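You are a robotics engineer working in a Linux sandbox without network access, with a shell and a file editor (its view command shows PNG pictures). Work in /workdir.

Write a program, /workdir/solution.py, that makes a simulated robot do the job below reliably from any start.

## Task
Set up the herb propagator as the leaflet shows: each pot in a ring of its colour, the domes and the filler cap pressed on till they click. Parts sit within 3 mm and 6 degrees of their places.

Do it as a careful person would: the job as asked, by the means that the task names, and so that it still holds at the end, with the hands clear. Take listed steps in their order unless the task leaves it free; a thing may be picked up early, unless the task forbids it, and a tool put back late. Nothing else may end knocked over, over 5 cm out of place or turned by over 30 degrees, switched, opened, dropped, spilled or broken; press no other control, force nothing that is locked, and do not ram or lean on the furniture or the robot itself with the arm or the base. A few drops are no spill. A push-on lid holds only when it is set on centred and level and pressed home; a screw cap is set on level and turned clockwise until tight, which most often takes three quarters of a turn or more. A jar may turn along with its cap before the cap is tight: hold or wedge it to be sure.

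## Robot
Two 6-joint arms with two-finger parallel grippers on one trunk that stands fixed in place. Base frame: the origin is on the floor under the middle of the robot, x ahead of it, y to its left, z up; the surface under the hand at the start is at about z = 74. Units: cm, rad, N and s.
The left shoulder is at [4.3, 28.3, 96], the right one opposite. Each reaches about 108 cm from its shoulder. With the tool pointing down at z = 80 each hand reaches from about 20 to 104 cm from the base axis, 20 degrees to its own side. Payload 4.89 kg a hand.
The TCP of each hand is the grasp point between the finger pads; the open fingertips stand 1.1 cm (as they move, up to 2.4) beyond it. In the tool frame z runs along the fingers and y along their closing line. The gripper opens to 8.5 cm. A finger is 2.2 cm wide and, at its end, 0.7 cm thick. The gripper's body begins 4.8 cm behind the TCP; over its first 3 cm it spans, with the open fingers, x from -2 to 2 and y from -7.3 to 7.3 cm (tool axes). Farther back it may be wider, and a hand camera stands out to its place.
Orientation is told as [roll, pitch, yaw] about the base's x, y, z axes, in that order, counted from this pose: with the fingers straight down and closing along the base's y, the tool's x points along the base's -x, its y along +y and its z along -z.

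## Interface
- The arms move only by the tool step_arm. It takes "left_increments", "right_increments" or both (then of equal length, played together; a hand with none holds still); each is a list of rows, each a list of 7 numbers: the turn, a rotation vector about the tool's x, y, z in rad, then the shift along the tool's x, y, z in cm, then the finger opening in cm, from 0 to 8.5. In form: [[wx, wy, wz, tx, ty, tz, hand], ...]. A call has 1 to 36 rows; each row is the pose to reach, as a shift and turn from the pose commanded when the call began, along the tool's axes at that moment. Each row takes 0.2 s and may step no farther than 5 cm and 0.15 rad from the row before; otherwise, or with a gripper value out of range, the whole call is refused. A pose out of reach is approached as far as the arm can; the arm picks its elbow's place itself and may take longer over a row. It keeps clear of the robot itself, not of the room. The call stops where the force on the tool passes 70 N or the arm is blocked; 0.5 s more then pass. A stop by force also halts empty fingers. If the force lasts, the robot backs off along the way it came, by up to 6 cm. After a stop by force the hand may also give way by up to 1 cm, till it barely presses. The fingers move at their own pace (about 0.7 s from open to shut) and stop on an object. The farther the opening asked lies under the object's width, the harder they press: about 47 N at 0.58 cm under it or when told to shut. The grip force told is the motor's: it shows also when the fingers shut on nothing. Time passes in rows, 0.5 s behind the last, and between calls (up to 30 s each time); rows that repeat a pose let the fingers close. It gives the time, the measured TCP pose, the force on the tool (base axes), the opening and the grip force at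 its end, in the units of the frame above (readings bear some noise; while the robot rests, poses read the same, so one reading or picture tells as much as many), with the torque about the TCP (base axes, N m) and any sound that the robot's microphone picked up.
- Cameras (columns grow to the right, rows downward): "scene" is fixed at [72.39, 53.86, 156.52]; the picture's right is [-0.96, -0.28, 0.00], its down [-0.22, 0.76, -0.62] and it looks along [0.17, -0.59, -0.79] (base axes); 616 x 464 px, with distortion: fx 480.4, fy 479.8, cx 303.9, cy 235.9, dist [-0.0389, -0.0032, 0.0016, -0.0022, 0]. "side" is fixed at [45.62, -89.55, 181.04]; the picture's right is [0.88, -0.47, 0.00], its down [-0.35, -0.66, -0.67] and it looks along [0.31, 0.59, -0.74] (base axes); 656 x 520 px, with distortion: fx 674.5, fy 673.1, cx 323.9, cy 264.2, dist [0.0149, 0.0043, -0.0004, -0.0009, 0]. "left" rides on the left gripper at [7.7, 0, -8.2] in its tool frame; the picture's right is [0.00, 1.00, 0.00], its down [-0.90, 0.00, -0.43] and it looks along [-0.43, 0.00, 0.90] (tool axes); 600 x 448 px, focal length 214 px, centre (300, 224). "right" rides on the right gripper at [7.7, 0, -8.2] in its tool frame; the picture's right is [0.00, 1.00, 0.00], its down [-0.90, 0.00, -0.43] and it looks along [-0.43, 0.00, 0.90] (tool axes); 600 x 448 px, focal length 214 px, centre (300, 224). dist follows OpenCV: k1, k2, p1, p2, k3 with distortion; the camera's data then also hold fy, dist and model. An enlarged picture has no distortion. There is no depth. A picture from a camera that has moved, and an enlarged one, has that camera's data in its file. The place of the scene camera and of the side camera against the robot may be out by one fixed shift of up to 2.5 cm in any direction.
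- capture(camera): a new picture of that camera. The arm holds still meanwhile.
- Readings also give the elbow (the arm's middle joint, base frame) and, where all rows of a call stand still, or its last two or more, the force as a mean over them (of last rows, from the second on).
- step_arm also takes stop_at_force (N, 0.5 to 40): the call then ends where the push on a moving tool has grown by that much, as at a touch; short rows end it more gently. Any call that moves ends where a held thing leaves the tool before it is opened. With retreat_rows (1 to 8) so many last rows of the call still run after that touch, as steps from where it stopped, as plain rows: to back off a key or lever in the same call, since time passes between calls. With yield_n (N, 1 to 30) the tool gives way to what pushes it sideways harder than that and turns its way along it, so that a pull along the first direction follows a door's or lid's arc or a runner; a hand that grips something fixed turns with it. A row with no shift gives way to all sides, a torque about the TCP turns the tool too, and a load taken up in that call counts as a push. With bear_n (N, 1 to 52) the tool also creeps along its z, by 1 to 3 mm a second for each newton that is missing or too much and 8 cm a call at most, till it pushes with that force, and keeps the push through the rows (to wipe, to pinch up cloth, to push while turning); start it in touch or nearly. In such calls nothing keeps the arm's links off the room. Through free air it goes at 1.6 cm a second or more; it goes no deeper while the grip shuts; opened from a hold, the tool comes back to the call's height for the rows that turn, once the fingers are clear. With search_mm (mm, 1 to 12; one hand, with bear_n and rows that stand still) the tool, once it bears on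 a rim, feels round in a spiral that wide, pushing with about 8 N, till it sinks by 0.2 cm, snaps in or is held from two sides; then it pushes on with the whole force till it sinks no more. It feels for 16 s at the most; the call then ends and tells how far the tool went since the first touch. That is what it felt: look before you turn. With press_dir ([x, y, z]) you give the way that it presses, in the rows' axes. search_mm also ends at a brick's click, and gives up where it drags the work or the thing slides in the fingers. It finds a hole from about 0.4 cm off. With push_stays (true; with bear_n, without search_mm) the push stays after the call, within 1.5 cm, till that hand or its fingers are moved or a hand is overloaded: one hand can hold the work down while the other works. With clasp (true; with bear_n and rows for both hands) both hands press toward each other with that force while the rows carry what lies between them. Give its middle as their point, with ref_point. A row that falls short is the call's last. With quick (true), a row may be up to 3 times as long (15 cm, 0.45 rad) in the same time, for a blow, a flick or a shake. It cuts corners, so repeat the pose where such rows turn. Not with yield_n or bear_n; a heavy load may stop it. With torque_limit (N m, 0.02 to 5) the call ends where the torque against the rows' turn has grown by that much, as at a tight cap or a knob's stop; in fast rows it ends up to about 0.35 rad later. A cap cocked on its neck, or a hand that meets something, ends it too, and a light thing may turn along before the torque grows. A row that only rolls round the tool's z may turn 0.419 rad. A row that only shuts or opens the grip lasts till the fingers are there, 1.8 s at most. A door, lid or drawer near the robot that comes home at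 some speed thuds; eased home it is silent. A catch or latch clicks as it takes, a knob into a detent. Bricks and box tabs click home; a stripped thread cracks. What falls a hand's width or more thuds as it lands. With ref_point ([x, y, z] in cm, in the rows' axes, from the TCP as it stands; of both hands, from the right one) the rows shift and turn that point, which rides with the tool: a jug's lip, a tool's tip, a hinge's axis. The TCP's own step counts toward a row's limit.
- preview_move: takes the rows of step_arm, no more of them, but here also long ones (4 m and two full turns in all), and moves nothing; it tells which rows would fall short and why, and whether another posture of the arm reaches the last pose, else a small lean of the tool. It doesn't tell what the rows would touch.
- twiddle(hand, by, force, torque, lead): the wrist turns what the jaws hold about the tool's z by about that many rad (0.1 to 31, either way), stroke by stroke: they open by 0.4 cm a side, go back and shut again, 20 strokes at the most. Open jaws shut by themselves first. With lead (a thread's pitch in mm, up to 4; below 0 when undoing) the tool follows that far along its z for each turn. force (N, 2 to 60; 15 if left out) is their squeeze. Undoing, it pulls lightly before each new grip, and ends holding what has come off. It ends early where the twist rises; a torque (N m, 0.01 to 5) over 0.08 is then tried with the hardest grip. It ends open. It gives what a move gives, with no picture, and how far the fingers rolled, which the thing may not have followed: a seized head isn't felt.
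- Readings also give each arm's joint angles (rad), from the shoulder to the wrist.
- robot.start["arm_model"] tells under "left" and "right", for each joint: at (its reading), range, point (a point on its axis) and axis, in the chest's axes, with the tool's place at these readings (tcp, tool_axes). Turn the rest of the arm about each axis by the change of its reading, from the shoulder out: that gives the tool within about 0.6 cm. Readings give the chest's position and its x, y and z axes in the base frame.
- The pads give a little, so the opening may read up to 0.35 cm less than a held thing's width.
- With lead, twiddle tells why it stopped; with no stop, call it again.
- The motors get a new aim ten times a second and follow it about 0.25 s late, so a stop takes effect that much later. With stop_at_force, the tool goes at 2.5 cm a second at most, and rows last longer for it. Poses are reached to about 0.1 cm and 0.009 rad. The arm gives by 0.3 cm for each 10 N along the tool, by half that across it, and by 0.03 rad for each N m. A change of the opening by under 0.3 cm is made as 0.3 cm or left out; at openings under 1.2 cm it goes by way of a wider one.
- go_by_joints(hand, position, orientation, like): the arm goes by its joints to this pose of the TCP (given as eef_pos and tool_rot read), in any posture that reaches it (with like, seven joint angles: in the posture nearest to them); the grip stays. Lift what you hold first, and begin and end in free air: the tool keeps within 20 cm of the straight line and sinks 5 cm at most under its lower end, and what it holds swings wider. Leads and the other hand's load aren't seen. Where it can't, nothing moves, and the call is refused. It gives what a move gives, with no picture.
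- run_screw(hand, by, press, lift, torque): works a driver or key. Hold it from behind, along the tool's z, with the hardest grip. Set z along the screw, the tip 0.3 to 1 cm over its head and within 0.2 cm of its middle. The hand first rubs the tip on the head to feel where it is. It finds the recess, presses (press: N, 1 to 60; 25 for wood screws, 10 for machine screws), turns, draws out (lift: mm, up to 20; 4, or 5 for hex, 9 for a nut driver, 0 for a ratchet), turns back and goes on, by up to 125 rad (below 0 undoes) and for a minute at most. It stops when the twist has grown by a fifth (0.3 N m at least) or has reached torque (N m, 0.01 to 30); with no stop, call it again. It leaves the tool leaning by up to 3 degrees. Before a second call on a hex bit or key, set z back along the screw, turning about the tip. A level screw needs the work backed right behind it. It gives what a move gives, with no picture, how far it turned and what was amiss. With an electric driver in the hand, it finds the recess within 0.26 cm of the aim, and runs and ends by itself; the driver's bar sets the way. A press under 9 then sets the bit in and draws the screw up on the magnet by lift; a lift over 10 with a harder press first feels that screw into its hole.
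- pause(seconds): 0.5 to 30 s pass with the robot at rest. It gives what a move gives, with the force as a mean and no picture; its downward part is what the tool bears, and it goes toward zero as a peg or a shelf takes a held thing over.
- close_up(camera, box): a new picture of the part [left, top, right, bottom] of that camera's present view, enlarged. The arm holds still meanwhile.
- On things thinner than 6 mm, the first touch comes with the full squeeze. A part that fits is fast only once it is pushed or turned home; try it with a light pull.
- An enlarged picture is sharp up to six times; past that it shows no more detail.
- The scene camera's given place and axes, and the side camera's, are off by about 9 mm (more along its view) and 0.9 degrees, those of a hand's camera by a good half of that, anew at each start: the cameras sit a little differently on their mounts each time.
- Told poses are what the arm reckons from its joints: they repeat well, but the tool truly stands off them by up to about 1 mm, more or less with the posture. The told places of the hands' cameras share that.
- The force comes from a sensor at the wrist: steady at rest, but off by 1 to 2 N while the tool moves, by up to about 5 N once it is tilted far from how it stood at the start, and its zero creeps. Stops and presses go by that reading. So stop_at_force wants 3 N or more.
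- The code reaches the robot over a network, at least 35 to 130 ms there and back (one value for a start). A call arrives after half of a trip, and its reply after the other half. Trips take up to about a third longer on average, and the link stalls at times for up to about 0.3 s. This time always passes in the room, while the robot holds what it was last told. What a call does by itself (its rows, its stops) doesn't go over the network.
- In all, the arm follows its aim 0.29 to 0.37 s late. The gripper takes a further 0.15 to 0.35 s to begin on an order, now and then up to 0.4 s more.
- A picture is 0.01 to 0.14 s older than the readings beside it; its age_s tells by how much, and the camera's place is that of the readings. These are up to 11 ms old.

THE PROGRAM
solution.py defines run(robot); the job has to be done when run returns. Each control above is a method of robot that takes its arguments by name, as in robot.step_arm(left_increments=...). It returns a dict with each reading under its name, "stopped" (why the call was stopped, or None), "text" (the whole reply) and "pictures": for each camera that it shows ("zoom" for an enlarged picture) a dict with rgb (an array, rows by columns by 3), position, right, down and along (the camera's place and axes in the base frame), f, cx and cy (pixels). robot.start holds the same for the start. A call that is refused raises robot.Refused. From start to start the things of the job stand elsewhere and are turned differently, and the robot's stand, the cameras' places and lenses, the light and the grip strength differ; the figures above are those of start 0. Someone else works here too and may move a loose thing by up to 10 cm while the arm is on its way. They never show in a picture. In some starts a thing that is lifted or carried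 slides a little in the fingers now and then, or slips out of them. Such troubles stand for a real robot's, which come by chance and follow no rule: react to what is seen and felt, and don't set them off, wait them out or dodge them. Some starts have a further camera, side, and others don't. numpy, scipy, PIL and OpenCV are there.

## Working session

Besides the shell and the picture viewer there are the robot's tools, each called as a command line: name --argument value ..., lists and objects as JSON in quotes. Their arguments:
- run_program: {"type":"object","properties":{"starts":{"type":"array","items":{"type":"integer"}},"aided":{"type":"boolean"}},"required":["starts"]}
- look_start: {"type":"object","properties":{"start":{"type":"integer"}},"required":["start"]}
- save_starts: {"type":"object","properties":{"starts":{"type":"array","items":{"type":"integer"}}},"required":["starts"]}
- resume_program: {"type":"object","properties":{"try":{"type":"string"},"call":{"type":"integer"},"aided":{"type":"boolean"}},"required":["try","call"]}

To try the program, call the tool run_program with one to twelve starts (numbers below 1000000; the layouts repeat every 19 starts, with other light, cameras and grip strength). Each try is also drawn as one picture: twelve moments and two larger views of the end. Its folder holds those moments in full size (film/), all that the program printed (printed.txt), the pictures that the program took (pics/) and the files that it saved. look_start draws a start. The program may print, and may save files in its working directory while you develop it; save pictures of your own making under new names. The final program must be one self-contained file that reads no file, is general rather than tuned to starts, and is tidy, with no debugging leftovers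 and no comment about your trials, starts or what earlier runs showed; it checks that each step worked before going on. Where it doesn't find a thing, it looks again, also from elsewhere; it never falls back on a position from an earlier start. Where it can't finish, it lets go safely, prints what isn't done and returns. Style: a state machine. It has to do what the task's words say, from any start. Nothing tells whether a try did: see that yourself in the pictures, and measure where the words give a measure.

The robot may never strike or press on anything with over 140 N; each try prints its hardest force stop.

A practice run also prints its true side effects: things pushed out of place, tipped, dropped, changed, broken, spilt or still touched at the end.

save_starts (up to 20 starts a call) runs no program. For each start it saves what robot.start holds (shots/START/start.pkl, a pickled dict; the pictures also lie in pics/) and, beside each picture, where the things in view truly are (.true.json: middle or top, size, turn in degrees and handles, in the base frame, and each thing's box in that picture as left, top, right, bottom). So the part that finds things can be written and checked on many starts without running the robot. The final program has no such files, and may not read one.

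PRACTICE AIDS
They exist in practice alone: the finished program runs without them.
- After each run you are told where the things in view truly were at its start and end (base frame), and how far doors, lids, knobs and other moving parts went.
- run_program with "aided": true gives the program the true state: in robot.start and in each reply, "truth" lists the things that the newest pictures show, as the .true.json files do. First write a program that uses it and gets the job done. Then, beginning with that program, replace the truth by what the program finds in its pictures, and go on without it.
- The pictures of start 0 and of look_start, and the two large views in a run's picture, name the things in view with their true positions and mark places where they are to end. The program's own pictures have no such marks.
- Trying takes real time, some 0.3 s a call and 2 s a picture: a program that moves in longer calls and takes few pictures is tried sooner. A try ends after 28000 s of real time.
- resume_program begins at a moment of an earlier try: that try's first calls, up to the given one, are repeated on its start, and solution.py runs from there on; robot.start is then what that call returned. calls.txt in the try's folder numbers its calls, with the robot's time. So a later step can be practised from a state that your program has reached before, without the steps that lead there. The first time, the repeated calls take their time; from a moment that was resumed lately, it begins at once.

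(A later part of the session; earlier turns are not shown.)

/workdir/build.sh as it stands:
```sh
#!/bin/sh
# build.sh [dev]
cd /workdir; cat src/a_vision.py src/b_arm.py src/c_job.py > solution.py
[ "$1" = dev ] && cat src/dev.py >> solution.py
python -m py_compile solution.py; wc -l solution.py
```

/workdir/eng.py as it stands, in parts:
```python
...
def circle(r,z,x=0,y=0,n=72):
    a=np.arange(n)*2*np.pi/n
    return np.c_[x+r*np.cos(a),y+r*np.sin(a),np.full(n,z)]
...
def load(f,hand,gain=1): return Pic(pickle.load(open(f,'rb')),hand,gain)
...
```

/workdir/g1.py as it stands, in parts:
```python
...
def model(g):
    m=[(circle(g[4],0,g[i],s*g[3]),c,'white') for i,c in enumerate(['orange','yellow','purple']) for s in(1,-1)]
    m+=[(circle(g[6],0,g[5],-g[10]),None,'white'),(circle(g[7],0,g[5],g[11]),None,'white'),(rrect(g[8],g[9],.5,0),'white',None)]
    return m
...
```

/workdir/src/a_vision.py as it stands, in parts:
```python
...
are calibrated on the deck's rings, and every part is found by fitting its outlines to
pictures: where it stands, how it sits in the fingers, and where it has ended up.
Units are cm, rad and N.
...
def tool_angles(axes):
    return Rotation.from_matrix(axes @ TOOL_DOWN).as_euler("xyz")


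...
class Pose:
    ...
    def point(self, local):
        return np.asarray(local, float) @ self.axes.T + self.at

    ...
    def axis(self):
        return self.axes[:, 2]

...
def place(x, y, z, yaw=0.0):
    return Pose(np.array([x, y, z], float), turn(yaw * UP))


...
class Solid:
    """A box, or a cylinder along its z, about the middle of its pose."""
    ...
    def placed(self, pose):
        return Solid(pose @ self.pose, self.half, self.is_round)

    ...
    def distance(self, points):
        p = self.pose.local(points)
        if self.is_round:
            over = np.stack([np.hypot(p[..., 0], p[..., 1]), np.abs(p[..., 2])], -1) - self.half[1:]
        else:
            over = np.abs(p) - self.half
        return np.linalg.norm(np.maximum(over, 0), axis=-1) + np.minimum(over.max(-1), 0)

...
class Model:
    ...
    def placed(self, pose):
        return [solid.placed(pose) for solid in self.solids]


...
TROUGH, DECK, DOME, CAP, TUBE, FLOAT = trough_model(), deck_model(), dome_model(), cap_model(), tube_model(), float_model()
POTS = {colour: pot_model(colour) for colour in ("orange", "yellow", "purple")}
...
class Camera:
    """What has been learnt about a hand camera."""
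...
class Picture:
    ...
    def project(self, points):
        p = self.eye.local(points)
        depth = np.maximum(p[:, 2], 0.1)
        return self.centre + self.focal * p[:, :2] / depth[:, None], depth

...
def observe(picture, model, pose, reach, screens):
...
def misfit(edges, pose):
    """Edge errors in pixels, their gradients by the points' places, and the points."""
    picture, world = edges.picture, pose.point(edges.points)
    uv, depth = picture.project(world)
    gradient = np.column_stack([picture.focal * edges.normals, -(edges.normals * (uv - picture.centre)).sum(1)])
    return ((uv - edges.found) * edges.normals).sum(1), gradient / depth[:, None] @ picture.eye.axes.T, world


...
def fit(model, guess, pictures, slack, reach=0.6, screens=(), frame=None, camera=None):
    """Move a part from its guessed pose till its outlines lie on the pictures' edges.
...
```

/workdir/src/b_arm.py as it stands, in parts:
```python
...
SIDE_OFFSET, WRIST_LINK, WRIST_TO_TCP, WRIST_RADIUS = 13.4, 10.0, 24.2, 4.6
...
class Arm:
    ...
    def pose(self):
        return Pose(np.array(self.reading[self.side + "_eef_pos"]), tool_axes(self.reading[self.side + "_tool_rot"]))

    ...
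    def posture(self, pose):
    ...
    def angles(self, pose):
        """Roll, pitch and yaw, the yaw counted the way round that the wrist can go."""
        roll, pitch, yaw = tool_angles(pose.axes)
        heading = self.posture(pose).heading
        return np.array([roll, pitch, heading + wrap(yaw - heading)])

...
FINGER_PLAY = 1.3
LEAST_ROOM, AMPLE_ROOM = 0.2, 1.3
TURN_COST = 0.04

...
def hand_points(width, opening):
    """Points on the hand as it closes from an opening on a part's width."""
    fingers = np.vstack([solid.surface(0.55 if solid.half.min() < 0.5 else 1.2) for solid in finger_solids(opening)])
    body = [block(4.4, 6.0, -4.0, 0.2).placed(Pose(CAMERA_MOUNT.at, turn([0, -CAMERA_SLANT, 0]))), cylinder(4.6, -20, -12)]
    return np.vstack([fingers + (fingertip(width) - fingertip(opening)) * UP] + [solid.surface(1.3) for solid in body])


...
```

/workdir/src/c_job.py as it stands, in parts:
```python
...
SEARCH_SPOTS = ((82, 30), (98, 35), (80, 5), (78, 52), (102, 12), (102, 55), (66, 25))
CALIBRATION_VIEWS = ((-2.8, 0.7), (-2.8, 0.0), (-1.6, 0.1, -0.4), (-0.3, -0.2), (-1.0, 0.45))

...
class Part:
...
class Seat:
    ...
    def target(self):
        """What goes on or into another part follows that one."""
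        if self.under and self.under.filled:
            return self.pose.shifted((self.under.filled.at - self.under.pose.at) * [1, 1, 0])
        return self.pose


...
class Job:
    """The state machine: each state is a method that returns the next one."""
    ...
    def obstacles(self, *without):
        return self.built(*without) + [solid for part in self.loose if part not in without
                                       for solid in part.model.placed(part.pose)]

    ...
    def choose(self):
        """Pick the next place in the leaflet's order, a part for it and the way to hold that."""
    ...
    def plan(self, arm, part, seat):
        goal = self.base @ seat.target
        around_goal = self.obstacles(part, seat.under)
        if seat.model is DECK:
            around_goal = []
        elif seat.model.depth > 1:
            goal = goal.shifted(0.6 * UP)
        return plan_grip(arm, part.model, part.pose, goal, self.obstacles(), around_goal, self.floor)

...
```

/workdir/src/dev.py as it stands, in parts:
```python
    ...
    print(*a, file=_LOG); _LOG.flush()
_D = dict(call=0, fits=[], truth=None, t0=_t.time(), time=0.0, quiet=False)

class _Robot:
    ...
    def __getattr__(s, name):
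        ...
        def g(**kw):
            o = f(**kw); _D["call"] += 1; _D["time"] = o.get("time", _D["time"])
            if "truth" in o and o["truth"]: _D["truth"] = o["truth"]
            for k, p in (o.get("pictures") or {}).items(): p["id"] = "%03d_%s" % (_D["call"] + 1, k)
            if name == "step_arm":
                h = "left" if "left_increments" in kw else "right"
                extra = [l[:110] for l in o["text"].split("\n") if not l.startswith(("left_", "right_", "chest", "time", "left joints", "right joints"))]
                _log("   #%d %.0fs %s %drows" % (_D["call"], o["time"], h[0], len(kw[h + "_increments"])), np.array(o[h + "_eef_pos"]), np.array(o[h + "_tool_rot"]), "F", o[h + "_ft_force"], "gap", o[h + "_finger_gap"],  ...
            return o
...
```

```bash
cd /workdir; sed -i 's/(-1.6, 0.1, -0.4), (-0.3, -0.2), (-1.0, 0.45))/(-1.6, 0.1, 0.35), (-0.3, -0.3))/' src/c_job.py; python g7.py; wc -l src/*.py; cat > g8.py <<'EOF'
exec(open('src/a_vision.py').read()+open('src/b_arm.py').read()+open('src/c_job.py').read())
import pickle,glob,json,time,sys
np.set_printoptions(precision=2,suppress=True,linewidth=190)
class Rb: pass
def world(n):
    r=Rb(); r.start=pickle.load(open(f'shots/{n}/start.pkl','rb')); j=Job(r); T={}
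    for f in glob.glob(f'shots/{n}/pics/*.true.json'):
        for t in json.load(open(f))['things']: T[t['name'],tuple(t['centre'])]=t
    for t in T.values():
        nm=t['name']; x,y,_=t['centre']; z=t['foot_top_z'][0]; yaw=np.radians(t['yaw'])
        if 'trough' in nm: j.base=place(x,y,z+3.8,yaw)
        elif 'deck' in nm: j.loose.append(Part(DECK,place(x,y,z+.4,yaw)))
        else: j.loose.append(Part(POTS[nm.split()[0]] if nm.endswith('pot') else DOME if 'dome' in nm else CAP if 'cap' in nm else TUBE if 'tube' in nm else FLOAT,place(x,y,z)))
    d=[p.pose.at for p in j.loose if p.model is DOME]
    if len(d)==5:
        d=np.array(d); d=d[np.lexsort((d[:,1],d[:,0]>d[:,0].mean()))]; j.loose.append(Part(DOME,Pose(d[2]+d[0]-d[3])))
    j.arms[0].camera.calibrated=True; j.searches=1
    return j
def room(j,arm,pose,model,obs):
    pts=pose.point(hand_points(model.width,model.width+FINGER_PLAY)); J=arm.posture(pose).joints
    return min([9]+[s.distance(pts).min() for s in obs]),min([9]+[s.distance(J).min()-WRIST_RADIUS for s in obs])
if __name__=='__main__':
  for n in map(int,sys.argv[1:]):
    j=world(n); print('==',n,j.base.at)
    while True:
        t=time.time(); s=j.choose().__name__
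        if s=='calibrate_other': j.arms[1].camera.calibrated=True; continue
        if s!='approach': print(s); break
        g=j.grip; a=g.arm; pk=j.part.pose@g.tool; pt=j.base@j.seat.target@g.spin@g.tool; m=j.part.model
        print(f'{m.name:11s}{j.seat.where[-18:]:19s}{a.side[0]} {j.part.pose.at[:2]} cost {g.cost:.2f} pitch {a.angles(pk)[1]:.1f} rolls {a.posture(pk).roll:.2f} {a.posture(pt).roll:.2f} str {a.posture(pk).stretch:.1f} {a.posture(pt).stretch:.1f}',np.array(room(j,a,pk,m,j.obstacles(j.part,j.seats[0]))),np.array(room(j,a,pt,m,j.obstacles(j.part,j.seat.under,j.seats[0])+[DECK.solids[1].placed(j.base)]*(m is not DECK))),f'{time.time()-t:.1f}s')
        j.loose.remove(j.part); j.seat.filled=j.seat.target; j.seat.clicked=True; j.arm=a
        a.reading={**a.reading,a.side+'_eef_pos':pt.at,a.side+'_tool_rot':tool_angles(pt.axes)}
EOF
python g8.py 0 2
```

```text
    [78.43 19.17 91.  ] [ 0.    0.7  -2.87] roll 2.74 uv 300.0 205.0 d 29
    [88.11 21.89 91.  ] [ 0.    0.   -2.87] roll 2.79 uv 300.0 191.0 d 25
    [82.94 20.66 91.  ] [ 0.35  0.1  -1.67] roll 1.57 uv 296.0 190.0 d 26
    [84.51 23.54 91.  ] [ 0.   -0.3  -0.37] roll 0.32 uv 300.0 187.0 d 25
[0.04 0.04 0.14 0.06 0.04 0.13]
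    [75.26 -0.04 91.  ] [ 0.   0.7 -2.4] roll 2.79 uv 300.0 196.0 d 26
    [79.33  4.58 93.56] [ 0.   0.  -2.4] roll 2.81 uv 306.0 156.0 d 23
    [78.63  3.31 92.49] [ 0.35  0.1  -1.2 ] roll 1.61 uv 300.0 192.0 d 25
    [78.74  6.59 92.97] [ 0.  -0.3  0.1] roll 0.35 uv 300.0 192.0 d 25
[0.04 0.04 0.14 0.06 0.05 0.13]
    [ 75.94 -18.23  91.  ] [ 0.    0.7  -2.62] roll 2.76 uv 300.0 196.0 d 26
    [ 84.65 -13.2   93.56] [ 0.    0.   -2.62] roll 2.81 uv 300.0 192.0 d 25
    [ 79.94 -15.68  92.49] [ 0.35  0.1  -1.42] roll 1.59 uv 300.0 192.0 d 25
    [ 80.75 -12.5   92.97] [ 0.   -0.3  -0.12] roll 0.34 uv 300.0 192.0 d 25
[0.04 0.04 0.14 0.06 0.04 0.13]
  590 src/a_vision.py
  220 src/b_arm.py
  457 src/c_job.py
   69 src/dev.py
 1336 total
== 0 [85.  -8.  77.8]
deck       in the trough      l [88.3 29.1] cost 1.68 pitch 0.3 rolls 1.55 2.78 str 74.4 76.7 [7.19 9.  ] [5.41 9.  ] 1.1s
filler cap in FILL            l [90. 16.] cost 2.80 pitch 0.4 rolls -1.41 -2.15 str 76.4 79.9 [1.46 9.  ] [0.63 9.  ] 1.0s
orange pot e back orange ring r [ 85.2 -54. ] cost 1.10 pitch 0.3 rolls 1.59 2.69 str 67.4 75.8 [2.2 9. ] [0.57 9.  ] 1.0s
purple pot e back purple ring r [ 91.3 -29.9] cost 1.07 pitch 0.2 rolls 2.67 -2.40 str 70.4 73.6 [3.06 9.  ] [0.92 9.  ] 0.8s
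purple pot  front purple ring r [ 95.5 -48.4] cost 0.89 pitch 0.2 rolls -2.64 -2.84 str 74.9 65.5 [5.32 9.  ] [1.2 9. ] 0.9s
yellow pot e back yellow ring r [ 99.2 -34.1] cost 1.12 pitch 0.2 rolls -2.84 -2.86 str 78.2 75.0 [6.67 9.  ] [1.01 9.  ] 0.7s
yellow pot  front yellow ring r [106.3 -43.3] cost 1.32 pitch 0.5 rolls -2.85 -2.65 str 79.0 63.8 [2.83 9.  ] [1.09 9.  ] 0.6s
orange pot  front orange ring r [110.2 -34. ] cost 2.87 pitch 0.7 rolls -2.87 -1.97 str 80.6 72.6 [9.   6.45] [0.23 9.  ] 0.4s
dome       e back orange ring r [ 76.1 -38.5] cost 1.13 pitch 0.3 rolls -2.26 -2.87 str 55.2 76.3 [1.64 9.  ] [1.52 9.  ] 2.0s
dome       e back yellow ring r [ 76.1 -47.1] cost 1.22 pitch 0.2 rolls -2.59 2.33 str 55.3 75.8 [2.12 9.  ] [1.27 9.  ] 2.2s
dome       e back purple ring r [ 76.1 -29.9] cost 1.04 pitch 0.2 rolls 2.29 1.70 str 55.8 75.6 [2.12 9.  ] [1.28 9.  ] 2.9s
dome        front orange ring r [ 83.7 -38.5] cost 1.05 pitch 0.2 rolls 2.00 2.53 str 63.7 72.3 [2.44 9.  ] [1.24 9.  ] 2.4s
dome        front yellow ring r [ 83.7 -47.1] cost 1.13 pitch 0.2 rolls 1.44 0.85 str 66.5 76.5 [9 9] [1.42 9.  ] 2.4s
dome        front purple ring r [ 83.7 -29.9] cost 1.07 pitch 0.2 rolls 1.66 2.35 str 66.1 66.1 [5.58 9.  ] [1.24 9.  ] 2.7s
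gauge tube in LEVEL           r [83.  15.9] cost 0.74 pitch 0.4 rolls 2.85 2.88 str 75.9 64.9 [1.28 9.  ] [1.8 9. ] 1.2s
float      in the gauge tube  r [76.  15.8] cost 0.82 pitch 0.2 rolls 2.89 2.89 str 75.4 70.2 [8.28 9.  ] [2.44 9.  ] 0.7s
inspect
== 2 [82.8  6.9 77.8]
deck       in the trough      l [88.3 43.9] cost 1.57 pitch 0.2 rolls 0.89 2.06 str 76.5 72.4 [7.09 9.  ] [4.78 9.  ] 1.2s
filler cap in FILL            l [90.  30.7] cost 2.11 pitch 0.2 rolls -0.96 -1.90 str 76.2 73.3 [2.37 9.  ] [0.71 9.  ] 1.5s
yellow pot e back yellow ring r [ 94.1 -38.9] cost 1.14 pitch 0.3 rolls 2.65 2.90 str 70.1 77.4 [5.14 9.  ] [0.68 9.  ] 0.8s
purple pot e back purple ring r [ 91.3 -14.9] cost 1.16 pitch 0.2 rolls 2.85 -2.74 str 73.7 76.4 [3.01 9.  ] [1.01 9.  ] 1.1s
yellow pot  front yellow ring r [ 98.9 -14.9] cost 1.04 pitch 0.4 rolls -2.90 -2.71 str 77.0 70.9 [5.98 9.  ] [1.26 9.  ] 0.6s
orange pot e back orange ring r [102.3 -26.9] cost 1.52 pitch 0.4 rolls 2.89 2.79 str 77.0 79.8 [5.08 9.  ] [0.68 9.  ] 0.5s
orange pot  front orange ring r [111.3 -34.6] cost 3.01 pitch 0.7 rolls 2.85 -2.76 str 80.2 71.4 [5.72 7.65] [0.24 9.  ] 0.3s
purple pot  front purple ring r [109.8 -22.1] cost 2.02 pitch 0.8 rolls -2.86 -2.83 str 81.1 61.0 [9.   4.26] [1.1 9. ] 0.4s
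dome       e back orange ring r [ 76.1 -32.1] cost 1.42 pitch 0.6 rolls -1.91 -2.88 str 56.8 77.2 [1.39 9.  ] [1.43 9.  ] 2.5s
dome       e back yellow ring r [ 76.1 -23.5] cost 1.32 pitch 0.4 rolls -2.20 -2.84 str 56.9 76.2 [1.3 9. ] [0.99 9.  ] 2.8s
dome        front orange ring r [ 76.1 -14.9] cost 1.14 pitch 0.3 rolls -2.85 -2.91 str 57.4 77.0 [1.59 9.  ] [1.43 9.  ] 2.9s
dome       e back purple ring r [ 83.7 -32.1] cost 1.32 pitch 0.3 rolls -2.45 -2.83 str 62.3 74.2 [1.31 9.  ] [0.89 9.  ] 1.8s
dome        front yellow ring r [ 83.7 -23.5] cost 1.29 pitch 0.3 rolls -2.33 -2.80 str 64.5 72.6 [1.31 9.  ] [0.96 9.  ] 2.3s
dome        front purple ring r [ 83.7 -14.9] cost 1.21 pitch 0.2 rolls -2.87 -2.88 str 66.6 70.2 [1.43 9.  ] [0.9 9. ] 2.8s
gauge tube in LEVEL           l [83.  30.6] cost 0.66 pitch 0.3 rolls -2.18 -2.32 str 61.5 76.1 [1.37 9.  ] [1.31 9.  ] 1.0s
float      in the gauge tube  l [76.  30.5] cost 0.85 pitch 0.3 rolls -2.36 -2.50 str 54.1 75.7 [8.27 9.  ] [2.58 9.  ] 0.7s
inspect
```

```bash
cd /workdir; sed -i 's/^TURN_COST = 0.04/TURN_COST = 0.08/' src/b_arm.py; sed -i 's/elif seat.model.depth > 1:/elif seat.model in POTS.values():/' src/c_job.py; ./build.sh dev
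```

```text
1336 solution.py
```

run_program --starts '[2,5]' --aided true

```text
start 2: the program ran to its end; ended at 41 s after 25 calls; force stops 0; side effects: none; picture: runs/006_start2/film.png
truly, at the start (base frame, cm): propagator trough middle [82.8, 6.9, 76.1], turned -92.0 degrees; gauge tube middle [83.0, 30.6, 78.2], turned -89.0 degrees; red-tipped float middle [76.0, 30.5, 79.3], turned -89.0 degrees; pot deck middle [88.3, 43.9, 75.8], turned 1.0 degrees; orange basil pot middle [102.3, -26.9, 77.1], turned 92.0 degrees; orange basil pot middle [111.3, -34.6, 76.7], turned -55.0 degrees; yellow parsley pot middle [94.1, -38.9, 76.7], turned 44.0 degrees; yellow parsley pot middle [98.9, -14.9, 77.1], turned -90.0 degrees; purple chive pot middle [109.8, -22.1, 76.7], turned -7.0 degrees; purple chive pot middle [91.3, -14.9, 77.1], turned -90.0 degrees; clear dome middle [83.7, -14.9, 76.8], turned -90.0 degrees; clear dome middle [83.7, -23.5, 76.8], turned -90.0 degrees; blue filler cap middle [90.0, 30.7, 75.6], turned -89.0 degrees; clear dome middle [83.7, -32.1, 76.8], turned -90.0 degrees; clear dome middle [76.1, -14.9, 76.8], turned -90.0 degrees; clear dome middle [76.1, -23.5, 76.8], turned -90.0 degrees
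truly, at the end (base frame, cm): propagator trough middle [82.8, 6.9, 76.1], turned -92.0 degrees; gauge tube middle [83.0, 30.6, 78.2], turned -89.0 degrees; red-tipped float middle [76.0, 30.5, 79.3], turned -89.0 degrees; pot deck middle [88.3, 43.9, 75.8], turned 1.0 degrees; orange basil pot middle [102.3, -26.9, 77.1], turned 92.0 degrees; orange basil pot middle [111.3, -34.6, 76.7], turned -55.0 degrees; yellow parsley pot middle [94.1, -38.9, 76.7], turned 44.0 degrees; yellow parsley pot middle [98.9, -14.9, 77.1], turned -90.0 degrees; purple chive pot middle [109.8, -22.1, 76.7], turned -7.0 degrees; purple chive pot middle [91.3, -14.9, 77.1], turned -90.0 degrees; clear dome middle [83.7, -14.9, 76.8], turned -90.0 degrees; clear dome middle [83.7, -23.5, 76.8], turned -90.0 degrees; blue filler cap middle [90.0, 30.7, 75.6], turned -89.0 degrees; clear dome middle [83.7, -32.1, 76.8], turned -90.0 degrees; clear dome middle [76.1, -14.9, 76.8], turned -90.0 degrees; clear dome middle [76.1, -23.5, 76.8], turned -90.0 degrees
Not done: deck in the trough; filler cap in FILL; orange pot in the back orange ring; orange pot in the front orange ring; yellow pot in the back yellow ring; yellow pot in the front yellow ring; purple pot in the back purple ring; purple pot in the front purple ring; dome on the pot in the back orange ring; dome on the pot in the front orange ring; dome on the pot in the back yellow ring; dome on the pot in the front yellow ring; dome on the pot in the back purple ring; dome on the pot in the front purple ring; gauge tube in LEVEL; float in the gauge tube
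states {'find_deck': 1, 'find_trough': 1, 'choose': 4, 'search': 4, 'finish': 1} sim 41 real 47 calls 25

start 5: the program ran to its end; ended at 43 s after 25 calls; force stops 0; side effects: none; picture: runs/006_start5/film.png
truly, at the start (base frame, cm): propagator trough middle [85.0, -3.0, 76.1], turned -90.0 degrees; gauge tube middle [83.0, 19.3, 78.2], turned -90.0 degrees; red-tipped float middle [76.0, 19.3, 79.3], turned -90.0 degrees; pot deck middle [88.5, 32.5, 75.8], turned 0.0 degrees; orange basil pot middle [111.9, -46.1, 76.7], turned 177.0 degrees; orange basil pot middle [95.9, -32.6, 77.1], turned -80.0 degrees; yellow parsley pot middle [90.9, -40.3, 77.1], turned 5.0 degrees; yellow parsley pot middle [106.5, -36.1, 76.7], turned 80.0 degrees; purple chive pot middle [98.9, -42.1, 77.1], turned -90.0 degrees; purple chive pot middle [91.3, -24.9, 77.1], turned -90.0 degrees; clear dome middle [83.7, -24.9, 76.8], turned -90.0 degrees; clear dome middle [83.7, -33.5, 76.8], turned -90.0 degrees; blue filler cap middle [90.0, 19.3, 75.6], turned -90.0 degrees; clear dome middle [83.7, -42.1, 76.8], turned -90.0 degrees; clear dome middle [76.1, -24.9, 76.8], turned -90.0 degrees; clear dome middle [76.1, -33.5, 76.8], turned -90.0 degrees
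truly, at the end (base frame, cm): propagator trough middle [85.0, -3.0, 76.1], turned -90.0 degrees; gauge tube middle [83.0, 19.3, 78.2], turned -90.0 degrees; red-tipped float middle [76.0, 19.3, 79.3], turned -90.0 degrees; pot deck middle [88.5, 32.5, 75.8], turned 0.0 degrees; orange basil pot middle [111.9, -46.1, 76.7], turned 177.0 degrees; orange basil pot middle [95.9, -32.6, 77.1], turned -80.0 degrees; yellow parsley pot middle [90.9, -40.3, 77.1], turned 5.0 degrees; yellow parsley pot middle [106.5, -36.1, 76.7], turned 80.0 degrees; purple chive pot middle [98.9, -42.1, 77.1], turned -90.0 degrees; purple chive pot middle [91.3, -24.9, 77.1], turned -90.0 degrees; clear dome middle [83.7, -24.9, 76.8], turned -90.0 degrees; clear dome middle [83.7, -33.5, 76.8], turned -90.0 degrees; blue filler cap middle [90.0, 19.3, 75.6], turned -90.0 degrees; clear dome middle [83.7, -42.1, 76.8], turned -90.0 degrees; clear dome middle [76.1, -24.9, 76.8], turned -90.0 degrees; clear dome middle [76.1, -33.5, 76.8], turned -90.0 degrees
Not done: deck in the trough; filler cap in FILL; orange pot in the back orange ring; orange pot in the front orange ring; yellow pot in the back yellow ring; yellow pot in the front yellow ring; purple pot in the back purple ring; purple pot in the front purple ring; dome on the pot in the back orange ring; dome on the pot in the front orange ring; dome on the pot in the back yellow ring; dome on the pot in the front yellow ring; dome on the pot in the back purple ring; dome on the pot in the front purple ring; gauge tube in LEVEL; float in the gauge tube
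states {'find_deck': 1, 'find_trough': 1, 'choose': 4, 'search': 4, 'finish': 1} sim 43 real 51 calls 25
```

```bash
cd /workdir; cut -c1-230 runs/006_start2/log.txt | head -70; ls runs/006_start2/pics | head -30
```

```text
== find_deck call 0 t 0 real 0 None
   #1 2s r 6rows [ 53.98 -48.04 105.01] [-0.   -0.01 -0.39] F [0.7, 1.1, 0.4] gap 8.52 0.0 
   #2 7s l 22rows [75.43 26.87 95.31] [ 0.    0.4  -2.69] F [0.6, 0.5, 0.2] gap 8.52 0.1 
      fit0 deck 004_left s0.98 [87.54 44.48 75.25] d [-0.21 -0.02  0.45] ax(deg) [0.4 0.1] yaw 0.73 ERR [-0.75  0.58  0.5 ] tilt 0 yaw 1.0 
   #4 9s l 4rows [78.57 39.07 91.07] [ 0.    0.7  -2.59] F [0.2, 0.4, 0.0] gap 8.52 0.0 
   #6 11s l 7rows [87.21 44.32 90.91] [-0.01 -0.   -2.6 ] F [0.2, -0.4, 0.3] gap 8.52 0.1 
   #8 14s l 13rows [82.51 41.73 91.  ] [ 0.35  0.1  -1.4 ] F [0.5, 0.5, 0.4] gap 8.52 0.1 
   #10 18s l 14rows [83.32 44.79 90.96] [-0.01 -0.3  -0.1 ] F [0.5, 0.2, -0.6] gap 8.52 0.1 
      fit1 deck 012_left s0.99 [88.25 43.89 74.82] d [ 0.71 -0.59  0.02] ax(deg) [-0.   0.1] yaw 1.00 ERR [-0.05 -0.    0.07] tilt 0 yaw 1.0 mount [0.05 0.62 0.56]
      fit2 purple pot 006_left s0.39 [90.98 40.17 74.15] d [ 0.23 -0.08 -0.1 ] ax(deg) [-0. -0.] [ 0 18  0 16  0]/[ 8 26  0 21 27] ERR [-0.32 55.07 -0.25] tilt 0 
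      fit3 purple pot 006_left s0.33 [90.87 46.22 74.16] d [ 0.12  0.22 -0.09] ax(deg) [-0. -0.] [ 0 15  0 14  0]/[10 24  0 22 26] ERR [-0.43 61.12 -0.24] tilt 0 
      fit4 orange pot 006_left s0.64 [78.21 39.97 74.18] d [-0.04 -0.03 -0.07] ax(deg) [-0.  0.] [ 0 48  0  0 17]/[ 0 48  0  0 48] ERR [-24.09  66.87  -0.22] tilt 0 
      fit5 orange pot 006_left s0.57 [78.1  46.06 74.15] d [-0.15  0.06 -0.1 ] ax(deg) [ 0. -0.] [ 0 34  0 20  1]/[ 0 42  0 21 27] ERR [-24.2   72.96  -0.25] tilt 0 
      fit6 filler cap 006_left s0.92 [90.14 30.6  74.11] d [ 0.14 -0.15 -0.14] ax(deg) [-0. -0.] [72  0]/[72  0] ERR [ 0.14 -0.1  -0.29] tilt 0 
      fit7 yellow pot 006_left s0.58 [84.69 40.09 74.08] d [ 0.19  0.09 -0.17] ax(deg) [-0. -0.] [ 0 45  0 11  3]/[ 0 48  0 18 30] ERR [-14.21  54.99  -0.32] tilt 0 
      fit8 yellow pot 006_left s0.34 [84.5  46.13 74.21] d [ 0.    0.13 -0.04] ax(deg) [-0. -0.] [ 0 24  0  5  0]/[ 0 31  0 21 27] ERR [-14.4   61.03  -0.19] tilt 0 
      fit9 float 006_left s0.86 [75.96 30.42 74.25] d [-0.04 -0.08 -0.  ] ax(deg) [-0.  0.] [45 46]/[45 55] ERR [-0.04 -0.08 -0.1 ] tilt 0 
      loose: orange pot [78.2 40.  74.2]; orange pot [78.1 46.1 74.1]; filler cap [90.1 30.6 74.1]; yellow pot [84.7 40.1 74.1]; float [76.  30.4 74.2]
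      fit10 dome 008_left s0.28 [90.75 25.24 74.24] d [ 0.5   0.24 -0.01] ax(deg) [0. 0.] [26  0]/[48 38] ERR [ 7.05 40.14 -0.16] tilt 0 
      fit11 dome 008_left s0.30 [89.2  -4.64 74.24] d [-0.05  0.11 -0.01] ax(deg) [0. 0.] [25  3]/[48 39] ERR [ 5.5  10.26 -0.16] tilt 0 
      fit12 purple pot 008_left s0.47 [93.18 47.6  73.78] d [-0.07  0.1  -0.47] ax(deg) [-0. -0.] [ 0 48  0  0  0]/[ 0 48  0  0 48] ERR [ 1.88 62.5  -0.62] tilt 0 
      fit13 purple pot 008_left s0.45 [93.29 41.56 73.79] d [ 0.04 -0.19 -0.46] ax(deg) [0. 0.] [ 0 29  0 13  0]/[ 0 40  0 20 28] ERR [ 1.99 56.46 -0.61] tilt 0 
      fit14 yellow pot 008_left s0.28 [86.88 47.49 73.92] d [-0.12 -0.01 -0.33] ax(deg) [ 0. -0.] [ 0 22  0  2  0]/[ 0 32  0 20 28] ERR [-12.02  62.39  -0.48] tilt 0 
      fit15 float 008_left s0.75 [75.63 30.14 74.07] d [ 0.38  0.39 -0.18] ax(deg) [ 0. -0.] [48 41]/[48 64] ERR [-0.37 -0.36 -0.28] tilt 0 
      loose: orange pot [78.2 40.  74.2]; orange pot [78.1 46.1 74.1]; filler cap [90.1 30.6 74.1]; yellow pot [84.7 40.1 74.1]; float [76.  30.4 74.2]; purple pot [93.2 47.6 73.8]; purple pot [93.3 41.6 73.8]
      fit16 dome 010_left s0.39 [77.2  25.62 74.27] d [-0.3   0.12  0.02] ax(deg) [0. 0.] [26  0]/[48 13] ERR [ 1.1  40.52 -0.13] tilt 0 
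      fit17 orange pot 010_left s0.47 [78.01 47.46 73.9 ] d [ 0.01 -0.04 -0.35] ax(deg) [-0. -0.] [ 0 48  0  0  0]/[ 0 48  0  0 48] ERR [-24.29  74.36  -0.5 ] tilt 0 
      fit18 orange pot 010_left s0.34 [78.12 41.43 73.93] d [-0.13 -0.32 -0.32] ax(deg) [0. 0.] [ 0 26  0  5  0]/[ 0 36  0 21 27] ERR [-24.18  68.33  -0.47] tilt 0 
      fit19 yellow pot 010_left s0.38 [84.42 47.56 73.79] d [ 0.17  0.06 -0.46] ax(deg) [-0.  0.] [ 0 36  0  2  1]/[ 0 48  0 18 30] ERR [-14.48  62.46  -0.61] tilt 0 
      fit20 yellow pot 010_left s0.25 [84.43 41.6  74.02] d [ 0.18 -0.15 -0.23] ax(deg) [-0.  0.] [ 0 20  0  1  0]/[ 0 29  0 21 27] ERR [-14.47  56.5   -0.38] tilt 0 
      fit21 gauge tube 010_left s0.69 [82.94 30.67 74.56] d [-0.06  0.17  0.31] ax(deg) [ 0. -0.] [24 31 12]/[35 31 25] ERR [-0.06  0.07  0.16] tilt 0 
      loose: orange pot [78.2 40.  74.2]; filler cap [90.1 30.6 74.1]; yellow pot [84.7 40.1 74.1]; float [76.  30.4 74.2]; purple pot [93.2 47.6 73.8]; purple pot [93.3 41.6 73.8]; orange pot [78.  47.5 73.9]; gauge tube [82.9 30
      fit22 dome 012_left s0.25 [77.91 25.97 74.23] d [-0.34  0.22 -0.02] ax(deg) [-0. -0.] [23  0]/[48 37] ERR [ 1.81 40.87 -0.17] tilt 0 
      fit23 purple pot 012_left s0.30 [89.07 47.36 73.95] d [ 0.32  0.11 -0.3 ] ax(deg) [0. 0.] [ 0  5 13 13  0]/[16 21 13 23 25] ERR [-2.23 62.26 -0.45] tilt 0 
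      fit24 orange pot 012_left s0.54 [77.15 47.18 73.39] d [ 0.4   0.18 -0.86] ax(deg) [-0.  0.] [ 0 47  0  8  0]/[ 0 48  0 16 32] ERR [-25.15  74.08  -1.01] tilt 0 
      fit25 orange pot 012_left s0.34 [77.19 41.23 73.59] d [ 0.19 -0.27 -0.66] ax(deg) [ 0. -0.] [ 0 21  0  8  0]/[ 0 32  0 21 27] ERR [-25.11  68.13  -0.81] tilt 0 
      fit26 yellow pot 012_left s0.28 [83.17 41.48 73.92] d [ 0.17 -0.02 -0.33] ax(deg) [ 0. -0.] [ 0  8  2 15  0]/[11 23  2 23 25] ERR [-15.73  56.38  -0.48] tilt 0 
      loose: orange pot [78.2 40.  74.2]; filler cap [90.1 30.6 74.1]; yellow pot [84.7 40.1 74.1]; float [76.  30.4 74.2]; purple pot [93.2 47.6 73.8]; purple pot [93.3 41.6 73.8]; gauge tube [82.9 30.7 74.6]; orange pot [77.2 47
== find_trough call 11 t 18 real 20 None
   #12 25s l 24rows [74.93 -0.81 95.26] [-0.    0.4  -3.04] F [0.6, 1.3, 0.1] gap 8.52 0.0 
      fit27 trough 014_left s0.92 [82.77  7.07 77.13] d [-0.23 -0.43 -0.67] ax(deg) [ 0.3 -0.3] yaw -91.94 ERR [-0.04  0.17 -0.67] tilt 0 yaw -92.0 
      fit28 trough 014_left s0.33 [75.15  0.53 78.02] d [-1.35 -2.47  0.22] ax(deg) [-0.1  0.2] yaw -1.95 ERR [-7.65 -6.37  0.22] tilt 0 yaw -92.0 
      fit29 trough 014_left s0.19 [ 82.04 -13.25  77.08] d [ 1.04  0.5  -0.72] ax(deg) [0.  0.1] yaw -92.20 ERR [ -0.77 -20.15  -0.72] tilt 0 yaw -92.0 
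   #14 27s l 3rows [73.87  6.31 91.08] [ 0.    0.6  -3.05] F [0.5, 0.7, -0.5] gap 8.52 0.0 
   #16 29s l 9rows [81.56  5.26 91.8 ] [ 0.    0.1  -2.16] F [0.0, 0.4, -0.2] gap 8.52 0.1 
      fit30 trough 018_left s0.86 [82.78  6.86 77.41] d [ 0.01 -0.21  0.27] ax(deg) [ 0.3 -0.2] yaw -91.98 ERR [-0.03 -0.04 -0.39] tilt 0 yaw -92.0 
== choose call 17 t 29 real 32 None
== search call 17 t 29 real 32 None
   #18 32s l 7rows [75.51 26.84 94.83] [-0.    0.4  -2.69] F [0.7, -0.1, -0.3] gap 8.52 0.1 
      fit31 dome 020_left s0.54 [ 76.18 -15.9   73.88] d [-0.07 -0.4   0.02] ax(deg) [-0.  0.] [26  0]/[26 16] ERR [ 0.08 -1.   -0.52] tilt 0 
      fit32 dome 020_left s0.43 [89.07 -6.66 73.87] d [ 0.07 -0.16  0.02] ax(deg) [ 0. -0.] [23  0]/[48  0] ERR [ 5.37  8.24 -0.53] tilt 0 
      fit33 dome 020_left s0.27 [76.93 21.79 73.87] d [-0.07  0.29  0.01] ax(deg) [-0.  0.] [22  0]/[48 28] ERR [ 0.83 36.69 -0.53] tilt 0 
      fit34 dome 020_left s0.30 [76.42 17.57 73.87] d [-0.08  0.07  0.01] ax(deg) [ 0. -0.] [14  0]/[38  3] ERR [ 0.32 32.47 -0.53] tilt 0 
      fit35 dome 020_left s0.26 [76.03  7.09 73.85] d [-0.22  0.34 -0.01] ax(deg) [0. 0.] [14  0]/[48  0] ERR [-0.07 21.99 -0.55] tilt 0 
      fit36 dome 020_left s0.28 [89.26 -0.69 73.83] d [ 0.26  0.56 -0.03] ax(deg) [-0.  0.] [15  0]/[48  0] ERR [ 5.56 14.21 -0.57] tilt 0 
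      fit37 purple pot 020_left s0.36 [91.12 38.54 73.79] d [ 0.12 -0.21 -0.07] ax(deg) [0. 0.] [ 0 10  0  6 17]/[11 26  0 22 26] ERR [-0.18 53.44 -0.61] tilt 0 
      fit38 orange pot 020_left s0.31 [78.06 38.64 73.92] d [0.06 0.14 0.07] ax(deg) [ 0. -0.] [ 0 26  0  0  0]/[ 0 30  0 22 26] ERR [-24.24  65.54  -0.48] tilt 0 
      fit39 gauge tube 020_left s0.33 [ 75.51 -18.09  73.93] d [ 0.26 -0.59  0.07] ax(deg) [-0. -0.] [ 7  0 14]/[24  0 33] ERR [ -7.49 -48.69  -0.47] tilt 0 
      loose: orange pot [78.2 40.  74.2]; filler cap [90.1 30.6 74.1]; yellow pot [84.7 40.1 74.1]; float [76.  30.4 74.2]; purple pot [93.2 47.6 73.8]; purple pot [93.3 41.6 73.8]; gauge tube [82.9 30.7 74.6]; orange pot [77.2 47
== choose call 19 t 32 real 36 None
== search call 19 t 32 real 37 None
   #20 34s l 2rows [75.52 26.82 95.  ] [ 0.01  0.41 -2.68] F [0.8, -0.1, -0.2] gap 8.52 0.0 
      fit40 dome 022_left s0.28 [89.82 20.45 73.87] d [ 0.32 -0.3   0.01] ax(deg) [0. 0.] [20  0]/[48 18] ERR [ 6.12 35.35 -0.53] tilt 0 
      fit41 dome 022_left s0.26 [76.69 21.62 73.86] d [-0.31  0.12 -0.  ] ax(deg) [ 0. -0.] [21  0]/[48 27] ERR [ 0.59 36.52 -0.54] tilt 0 
      fit42 dome 022_left s0.29 [76.36 17.42 73.87] d [-0.14 -0.08  0.01] ax(deg) [ 0. -0.] [14  0]/[38  4] ERR [ 0.26 32.32 -0.53] tilt 0 
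      fit43 dome 022_left s0.28 [89.32  0.26 73.86] d [ 0.32  0.26 -0.  ] ax(deg) [-0.  0.] [15  0]/[48  0] ERR [ 5.62 15.16 -0.54] tilt 0 
      fit44 dome 022_left s0.26 [89.49  7.39 73.86] d [0.24 0.14 0.  ] ax(deg) [-0.  0.] [14  0]/[48  0] ERR [ 5.79 22.29 -0.54] tilt 0 
      fit45 orange pot 022_left s0.31 [78.04 38.69 73.91] d [0.04 0.19 0.05] ax(deg) [ 0. -0.] [ 0 26  0  0  0]/[ 0 30  0 22 26] ERR [-24.26  65.59  -0.49] tilt 0 
      fit46 gauge tube 022_left s0.40 [ 75.51 -18.13  73.93] d [ 0.26 -0.63  0.07] ax(deg) [-0. -0.] [11  0 16]/[30  0 32] ERR [ -7.49 -48.73  -0.47] tilt 0 
== choose call 21 t 34 real 39 None
000_left.json
000_left.png
000_right.json
000_right.png
000_scene.json
000_scene.png
000_side.json
000_side.png
004_left.json
004_left.png
006_left.json
006_left.png
008_left.json
008_left.png
011_left.json
011_left.png
013_left.json
013_left.png
016_left.json
016_left.png
018_left.json
018_left.png
020_left.json
020_left.png
023_left.json
023_left.png
025_left.json
025_left.png
027_left.json
027_left.png
```

```bash
cd /workdir; python - <<'EOF'
s=open('src/dev.py').read()
s=s.replace('''for k, p in (o.get("pictures") or {}).items(): p["id"] = "%03d_%s" % (_D["call"] + 1, k)''','''for k, p in (o.get("pictures") or {}).items(): p["id"] = "p%d" % _D["pic"]; _D["pic"] += 1''').replace("dict(call=0,","dict(call=0, pic=0,")
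open('src/dev.py','w').write(s)
EOF
cat > off.py <<'EOF'
exec(open('/workdir/src/a_vision.py').read()+open('/workdir/src/b_arm.py').read()+open('/workdir/src/c_job.py').read())
import pickle,glob,time,json,sys,os
np.set_printoptions(precision=3,suppress=True,linewidth=190)
MODELS={m.name:m for m in [TROUGH,DECK,DOME,CAP,TUBE,FLOAT,*POTS.values()]}
def lp(f,cam,h):
    d=pickle.load(open(f,'rb')); return Picture(d,cam,d['read'][h+'_finger_gap'])
def rundir(r): return glob.glob(f'/workdir/runs/{int(str(r).split("_")[0]):03d}_start{str(r).split("_")[1]}')[0]
def picfiles(r): return [f for f in sorted(glob.glob(rundir(r)+'/pics/*.png'),key=lambda f:int(os.path.basename(f).split('_')[0])) if not os.path.basename(f).startswith('000')]
def shot(r,i):
    f=picfiles(r)[i]; d=json.load(open(f[:-4]+'.json')); d['rgb']=cv2.imread(f)[...,::-1].copy(); return d
_F={}
def fits(r):
    if r not in _F: _F[r]=pickle.load(open(rundir(r)+'/fits.pkl','rb'))
    return _F[r]
def case(r,k):
    f=fits(r)[k]; c=Camera(Pose(*f['mount']),f['gain']); ps=[Picture(shot(r,int(i[1:])),c,g) for i,g in f['pics']]
    return dict(model=MODELS[f['model']],guess=Pose(*f['guess']),pictures=ps,slack=f['slack'],reach=f['reach'],screens=[Solid(Pose(a,b),h,o) for a,b,h,o in f['screens']],frame=f['frame'],camera=c if f['cal'] else None,**f.get('kw',{}))
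def draw(pic,items,screens=(),reach=.15,crop=None):
    im=np.clip(pic.pixels*pic.camera.gain*255,0,255).astype(np.uint8).copy()
    for m,pose in items:
        e=observe(pic,m,pose,reach,screens); uv=pic.project(pose.point(e.points))[0]
        for p,q,w in zip(uv,e.found,e.weights):
            cv2.circle(im,tuple(np.round(p*8).astype(int).tolist()),9,(0,255,255) if w>.3 else (255,0,0),-1,cv2.LINE_AA,3)
            if w>.3 and np.linalg.norm(p-q)>1.2: cv2.circle(im,tuple(np.round(q*8).astype(int).tolist()),8,(255,0,255),-1,cv2.LINE_AA,3)
    return im
def mont(ims,cols,out='/workdir/v/a.png'):
    ims=list(ims)+[np.zeros_like(ims[0])]*(-len(ims)%cols)
    cv2.imwrite(out,np.vstack([np.hstack(ims[i:i+cols]) for i in range(0,len(ims),cols)])[...,::-1])
EOF
cat > sf.py <<'EOF'
# sf.py run k k k ... : refit and draw fits;  pN shows a plain picture
exec(open('/workdir/off.py').read())
ims=[]
for k in sys.argv[1:]:
    if '_' in k: r=k; continue
    if k[0]=='p': im=shot(r,int(k[1:]))['rgb']
    else:
        c=case(r,int(k)); f=fit(**c); print(k,c['model'].name,round(f.score,2),f.pose.at,np.degrees(f.pose.axis[:2]).round(1),f.matched,f.seen)
        im=draw(c['pictures'][-1],[(c['model'],f.pose)],c['screens'])
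    cv2.putText(im,k,(5,20),0,.7,(255,0,255),2); ims.append(im)
mont(ims,min(3,len(ims)))
EOF
cat > g9.py <<'EOF'
exec(open('off.py').read())
ims=[]
for r,T in (('6_2',place(82.8,6.9,77.8,np.radians(-92))),('6_5',place(85,-3,77.8,np.radians(-90)))):
    f=[f for f in fits(r) if f['model']=='trough'][-1]; c=Camera(Pose(*f['mount']),f['gain']); ps=[Picture(shot(r,i),c,8.5) for i in (5,6,7)]
    for p in ps:
        e=observe(p,TROUGH,T,.5,()); er,g,w=misfit(e,T); d=-er/np.linalg.norm(g,axis=1); P=e.points; ok=e.weights>.3
        print(r,[ (n,z,round(float(np.median(d[m&ok&((P[:,2]>0)==z)])),2)) for n,m in (('+y',P[:,1]>7.5),('-y',P[:,1]<-7.5),('+x',P[:,0]>14.5),('-x',P[:,0]<-14.5)) for z in (True,False) if (m&ok&((P[:,2]>0)==z)).sum()>3])
        ims.append(draw(p,[(TROUGH,T)],reach=.5))
mont(ims,3)
EOF
python g9.py
```

```text
6_2 [('+y', True, -0.24), ('-y', True, -0.09), ('+x', True, -0.3), ('-x', True, 0.03)]
6_2 [('+y', True, -0.22), ('-y', True, -0.14), ('+x', True, 0.09), ('-x', True, -0.21)]
6_2 [('+y', True, -0.11), ('-y', True, -0.12), ('+x', True, -0.22), ('-x', True, -0.18)]
6_5 [('+y', True, -0.1), ('-y', True, -0.16), ('+x', True, 0.21), ('-x', True, -0.05)]
6_5 [('+y', True, -0.08), ('-y', True, -0.07), ('+x', True, 0.2), ('-x', True, -0.01)]
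6_5 [('+y', True, -0.1), ('-y', True, -0.21), ('+x', True, -0.09), ('-x', True, -0.05)]
```

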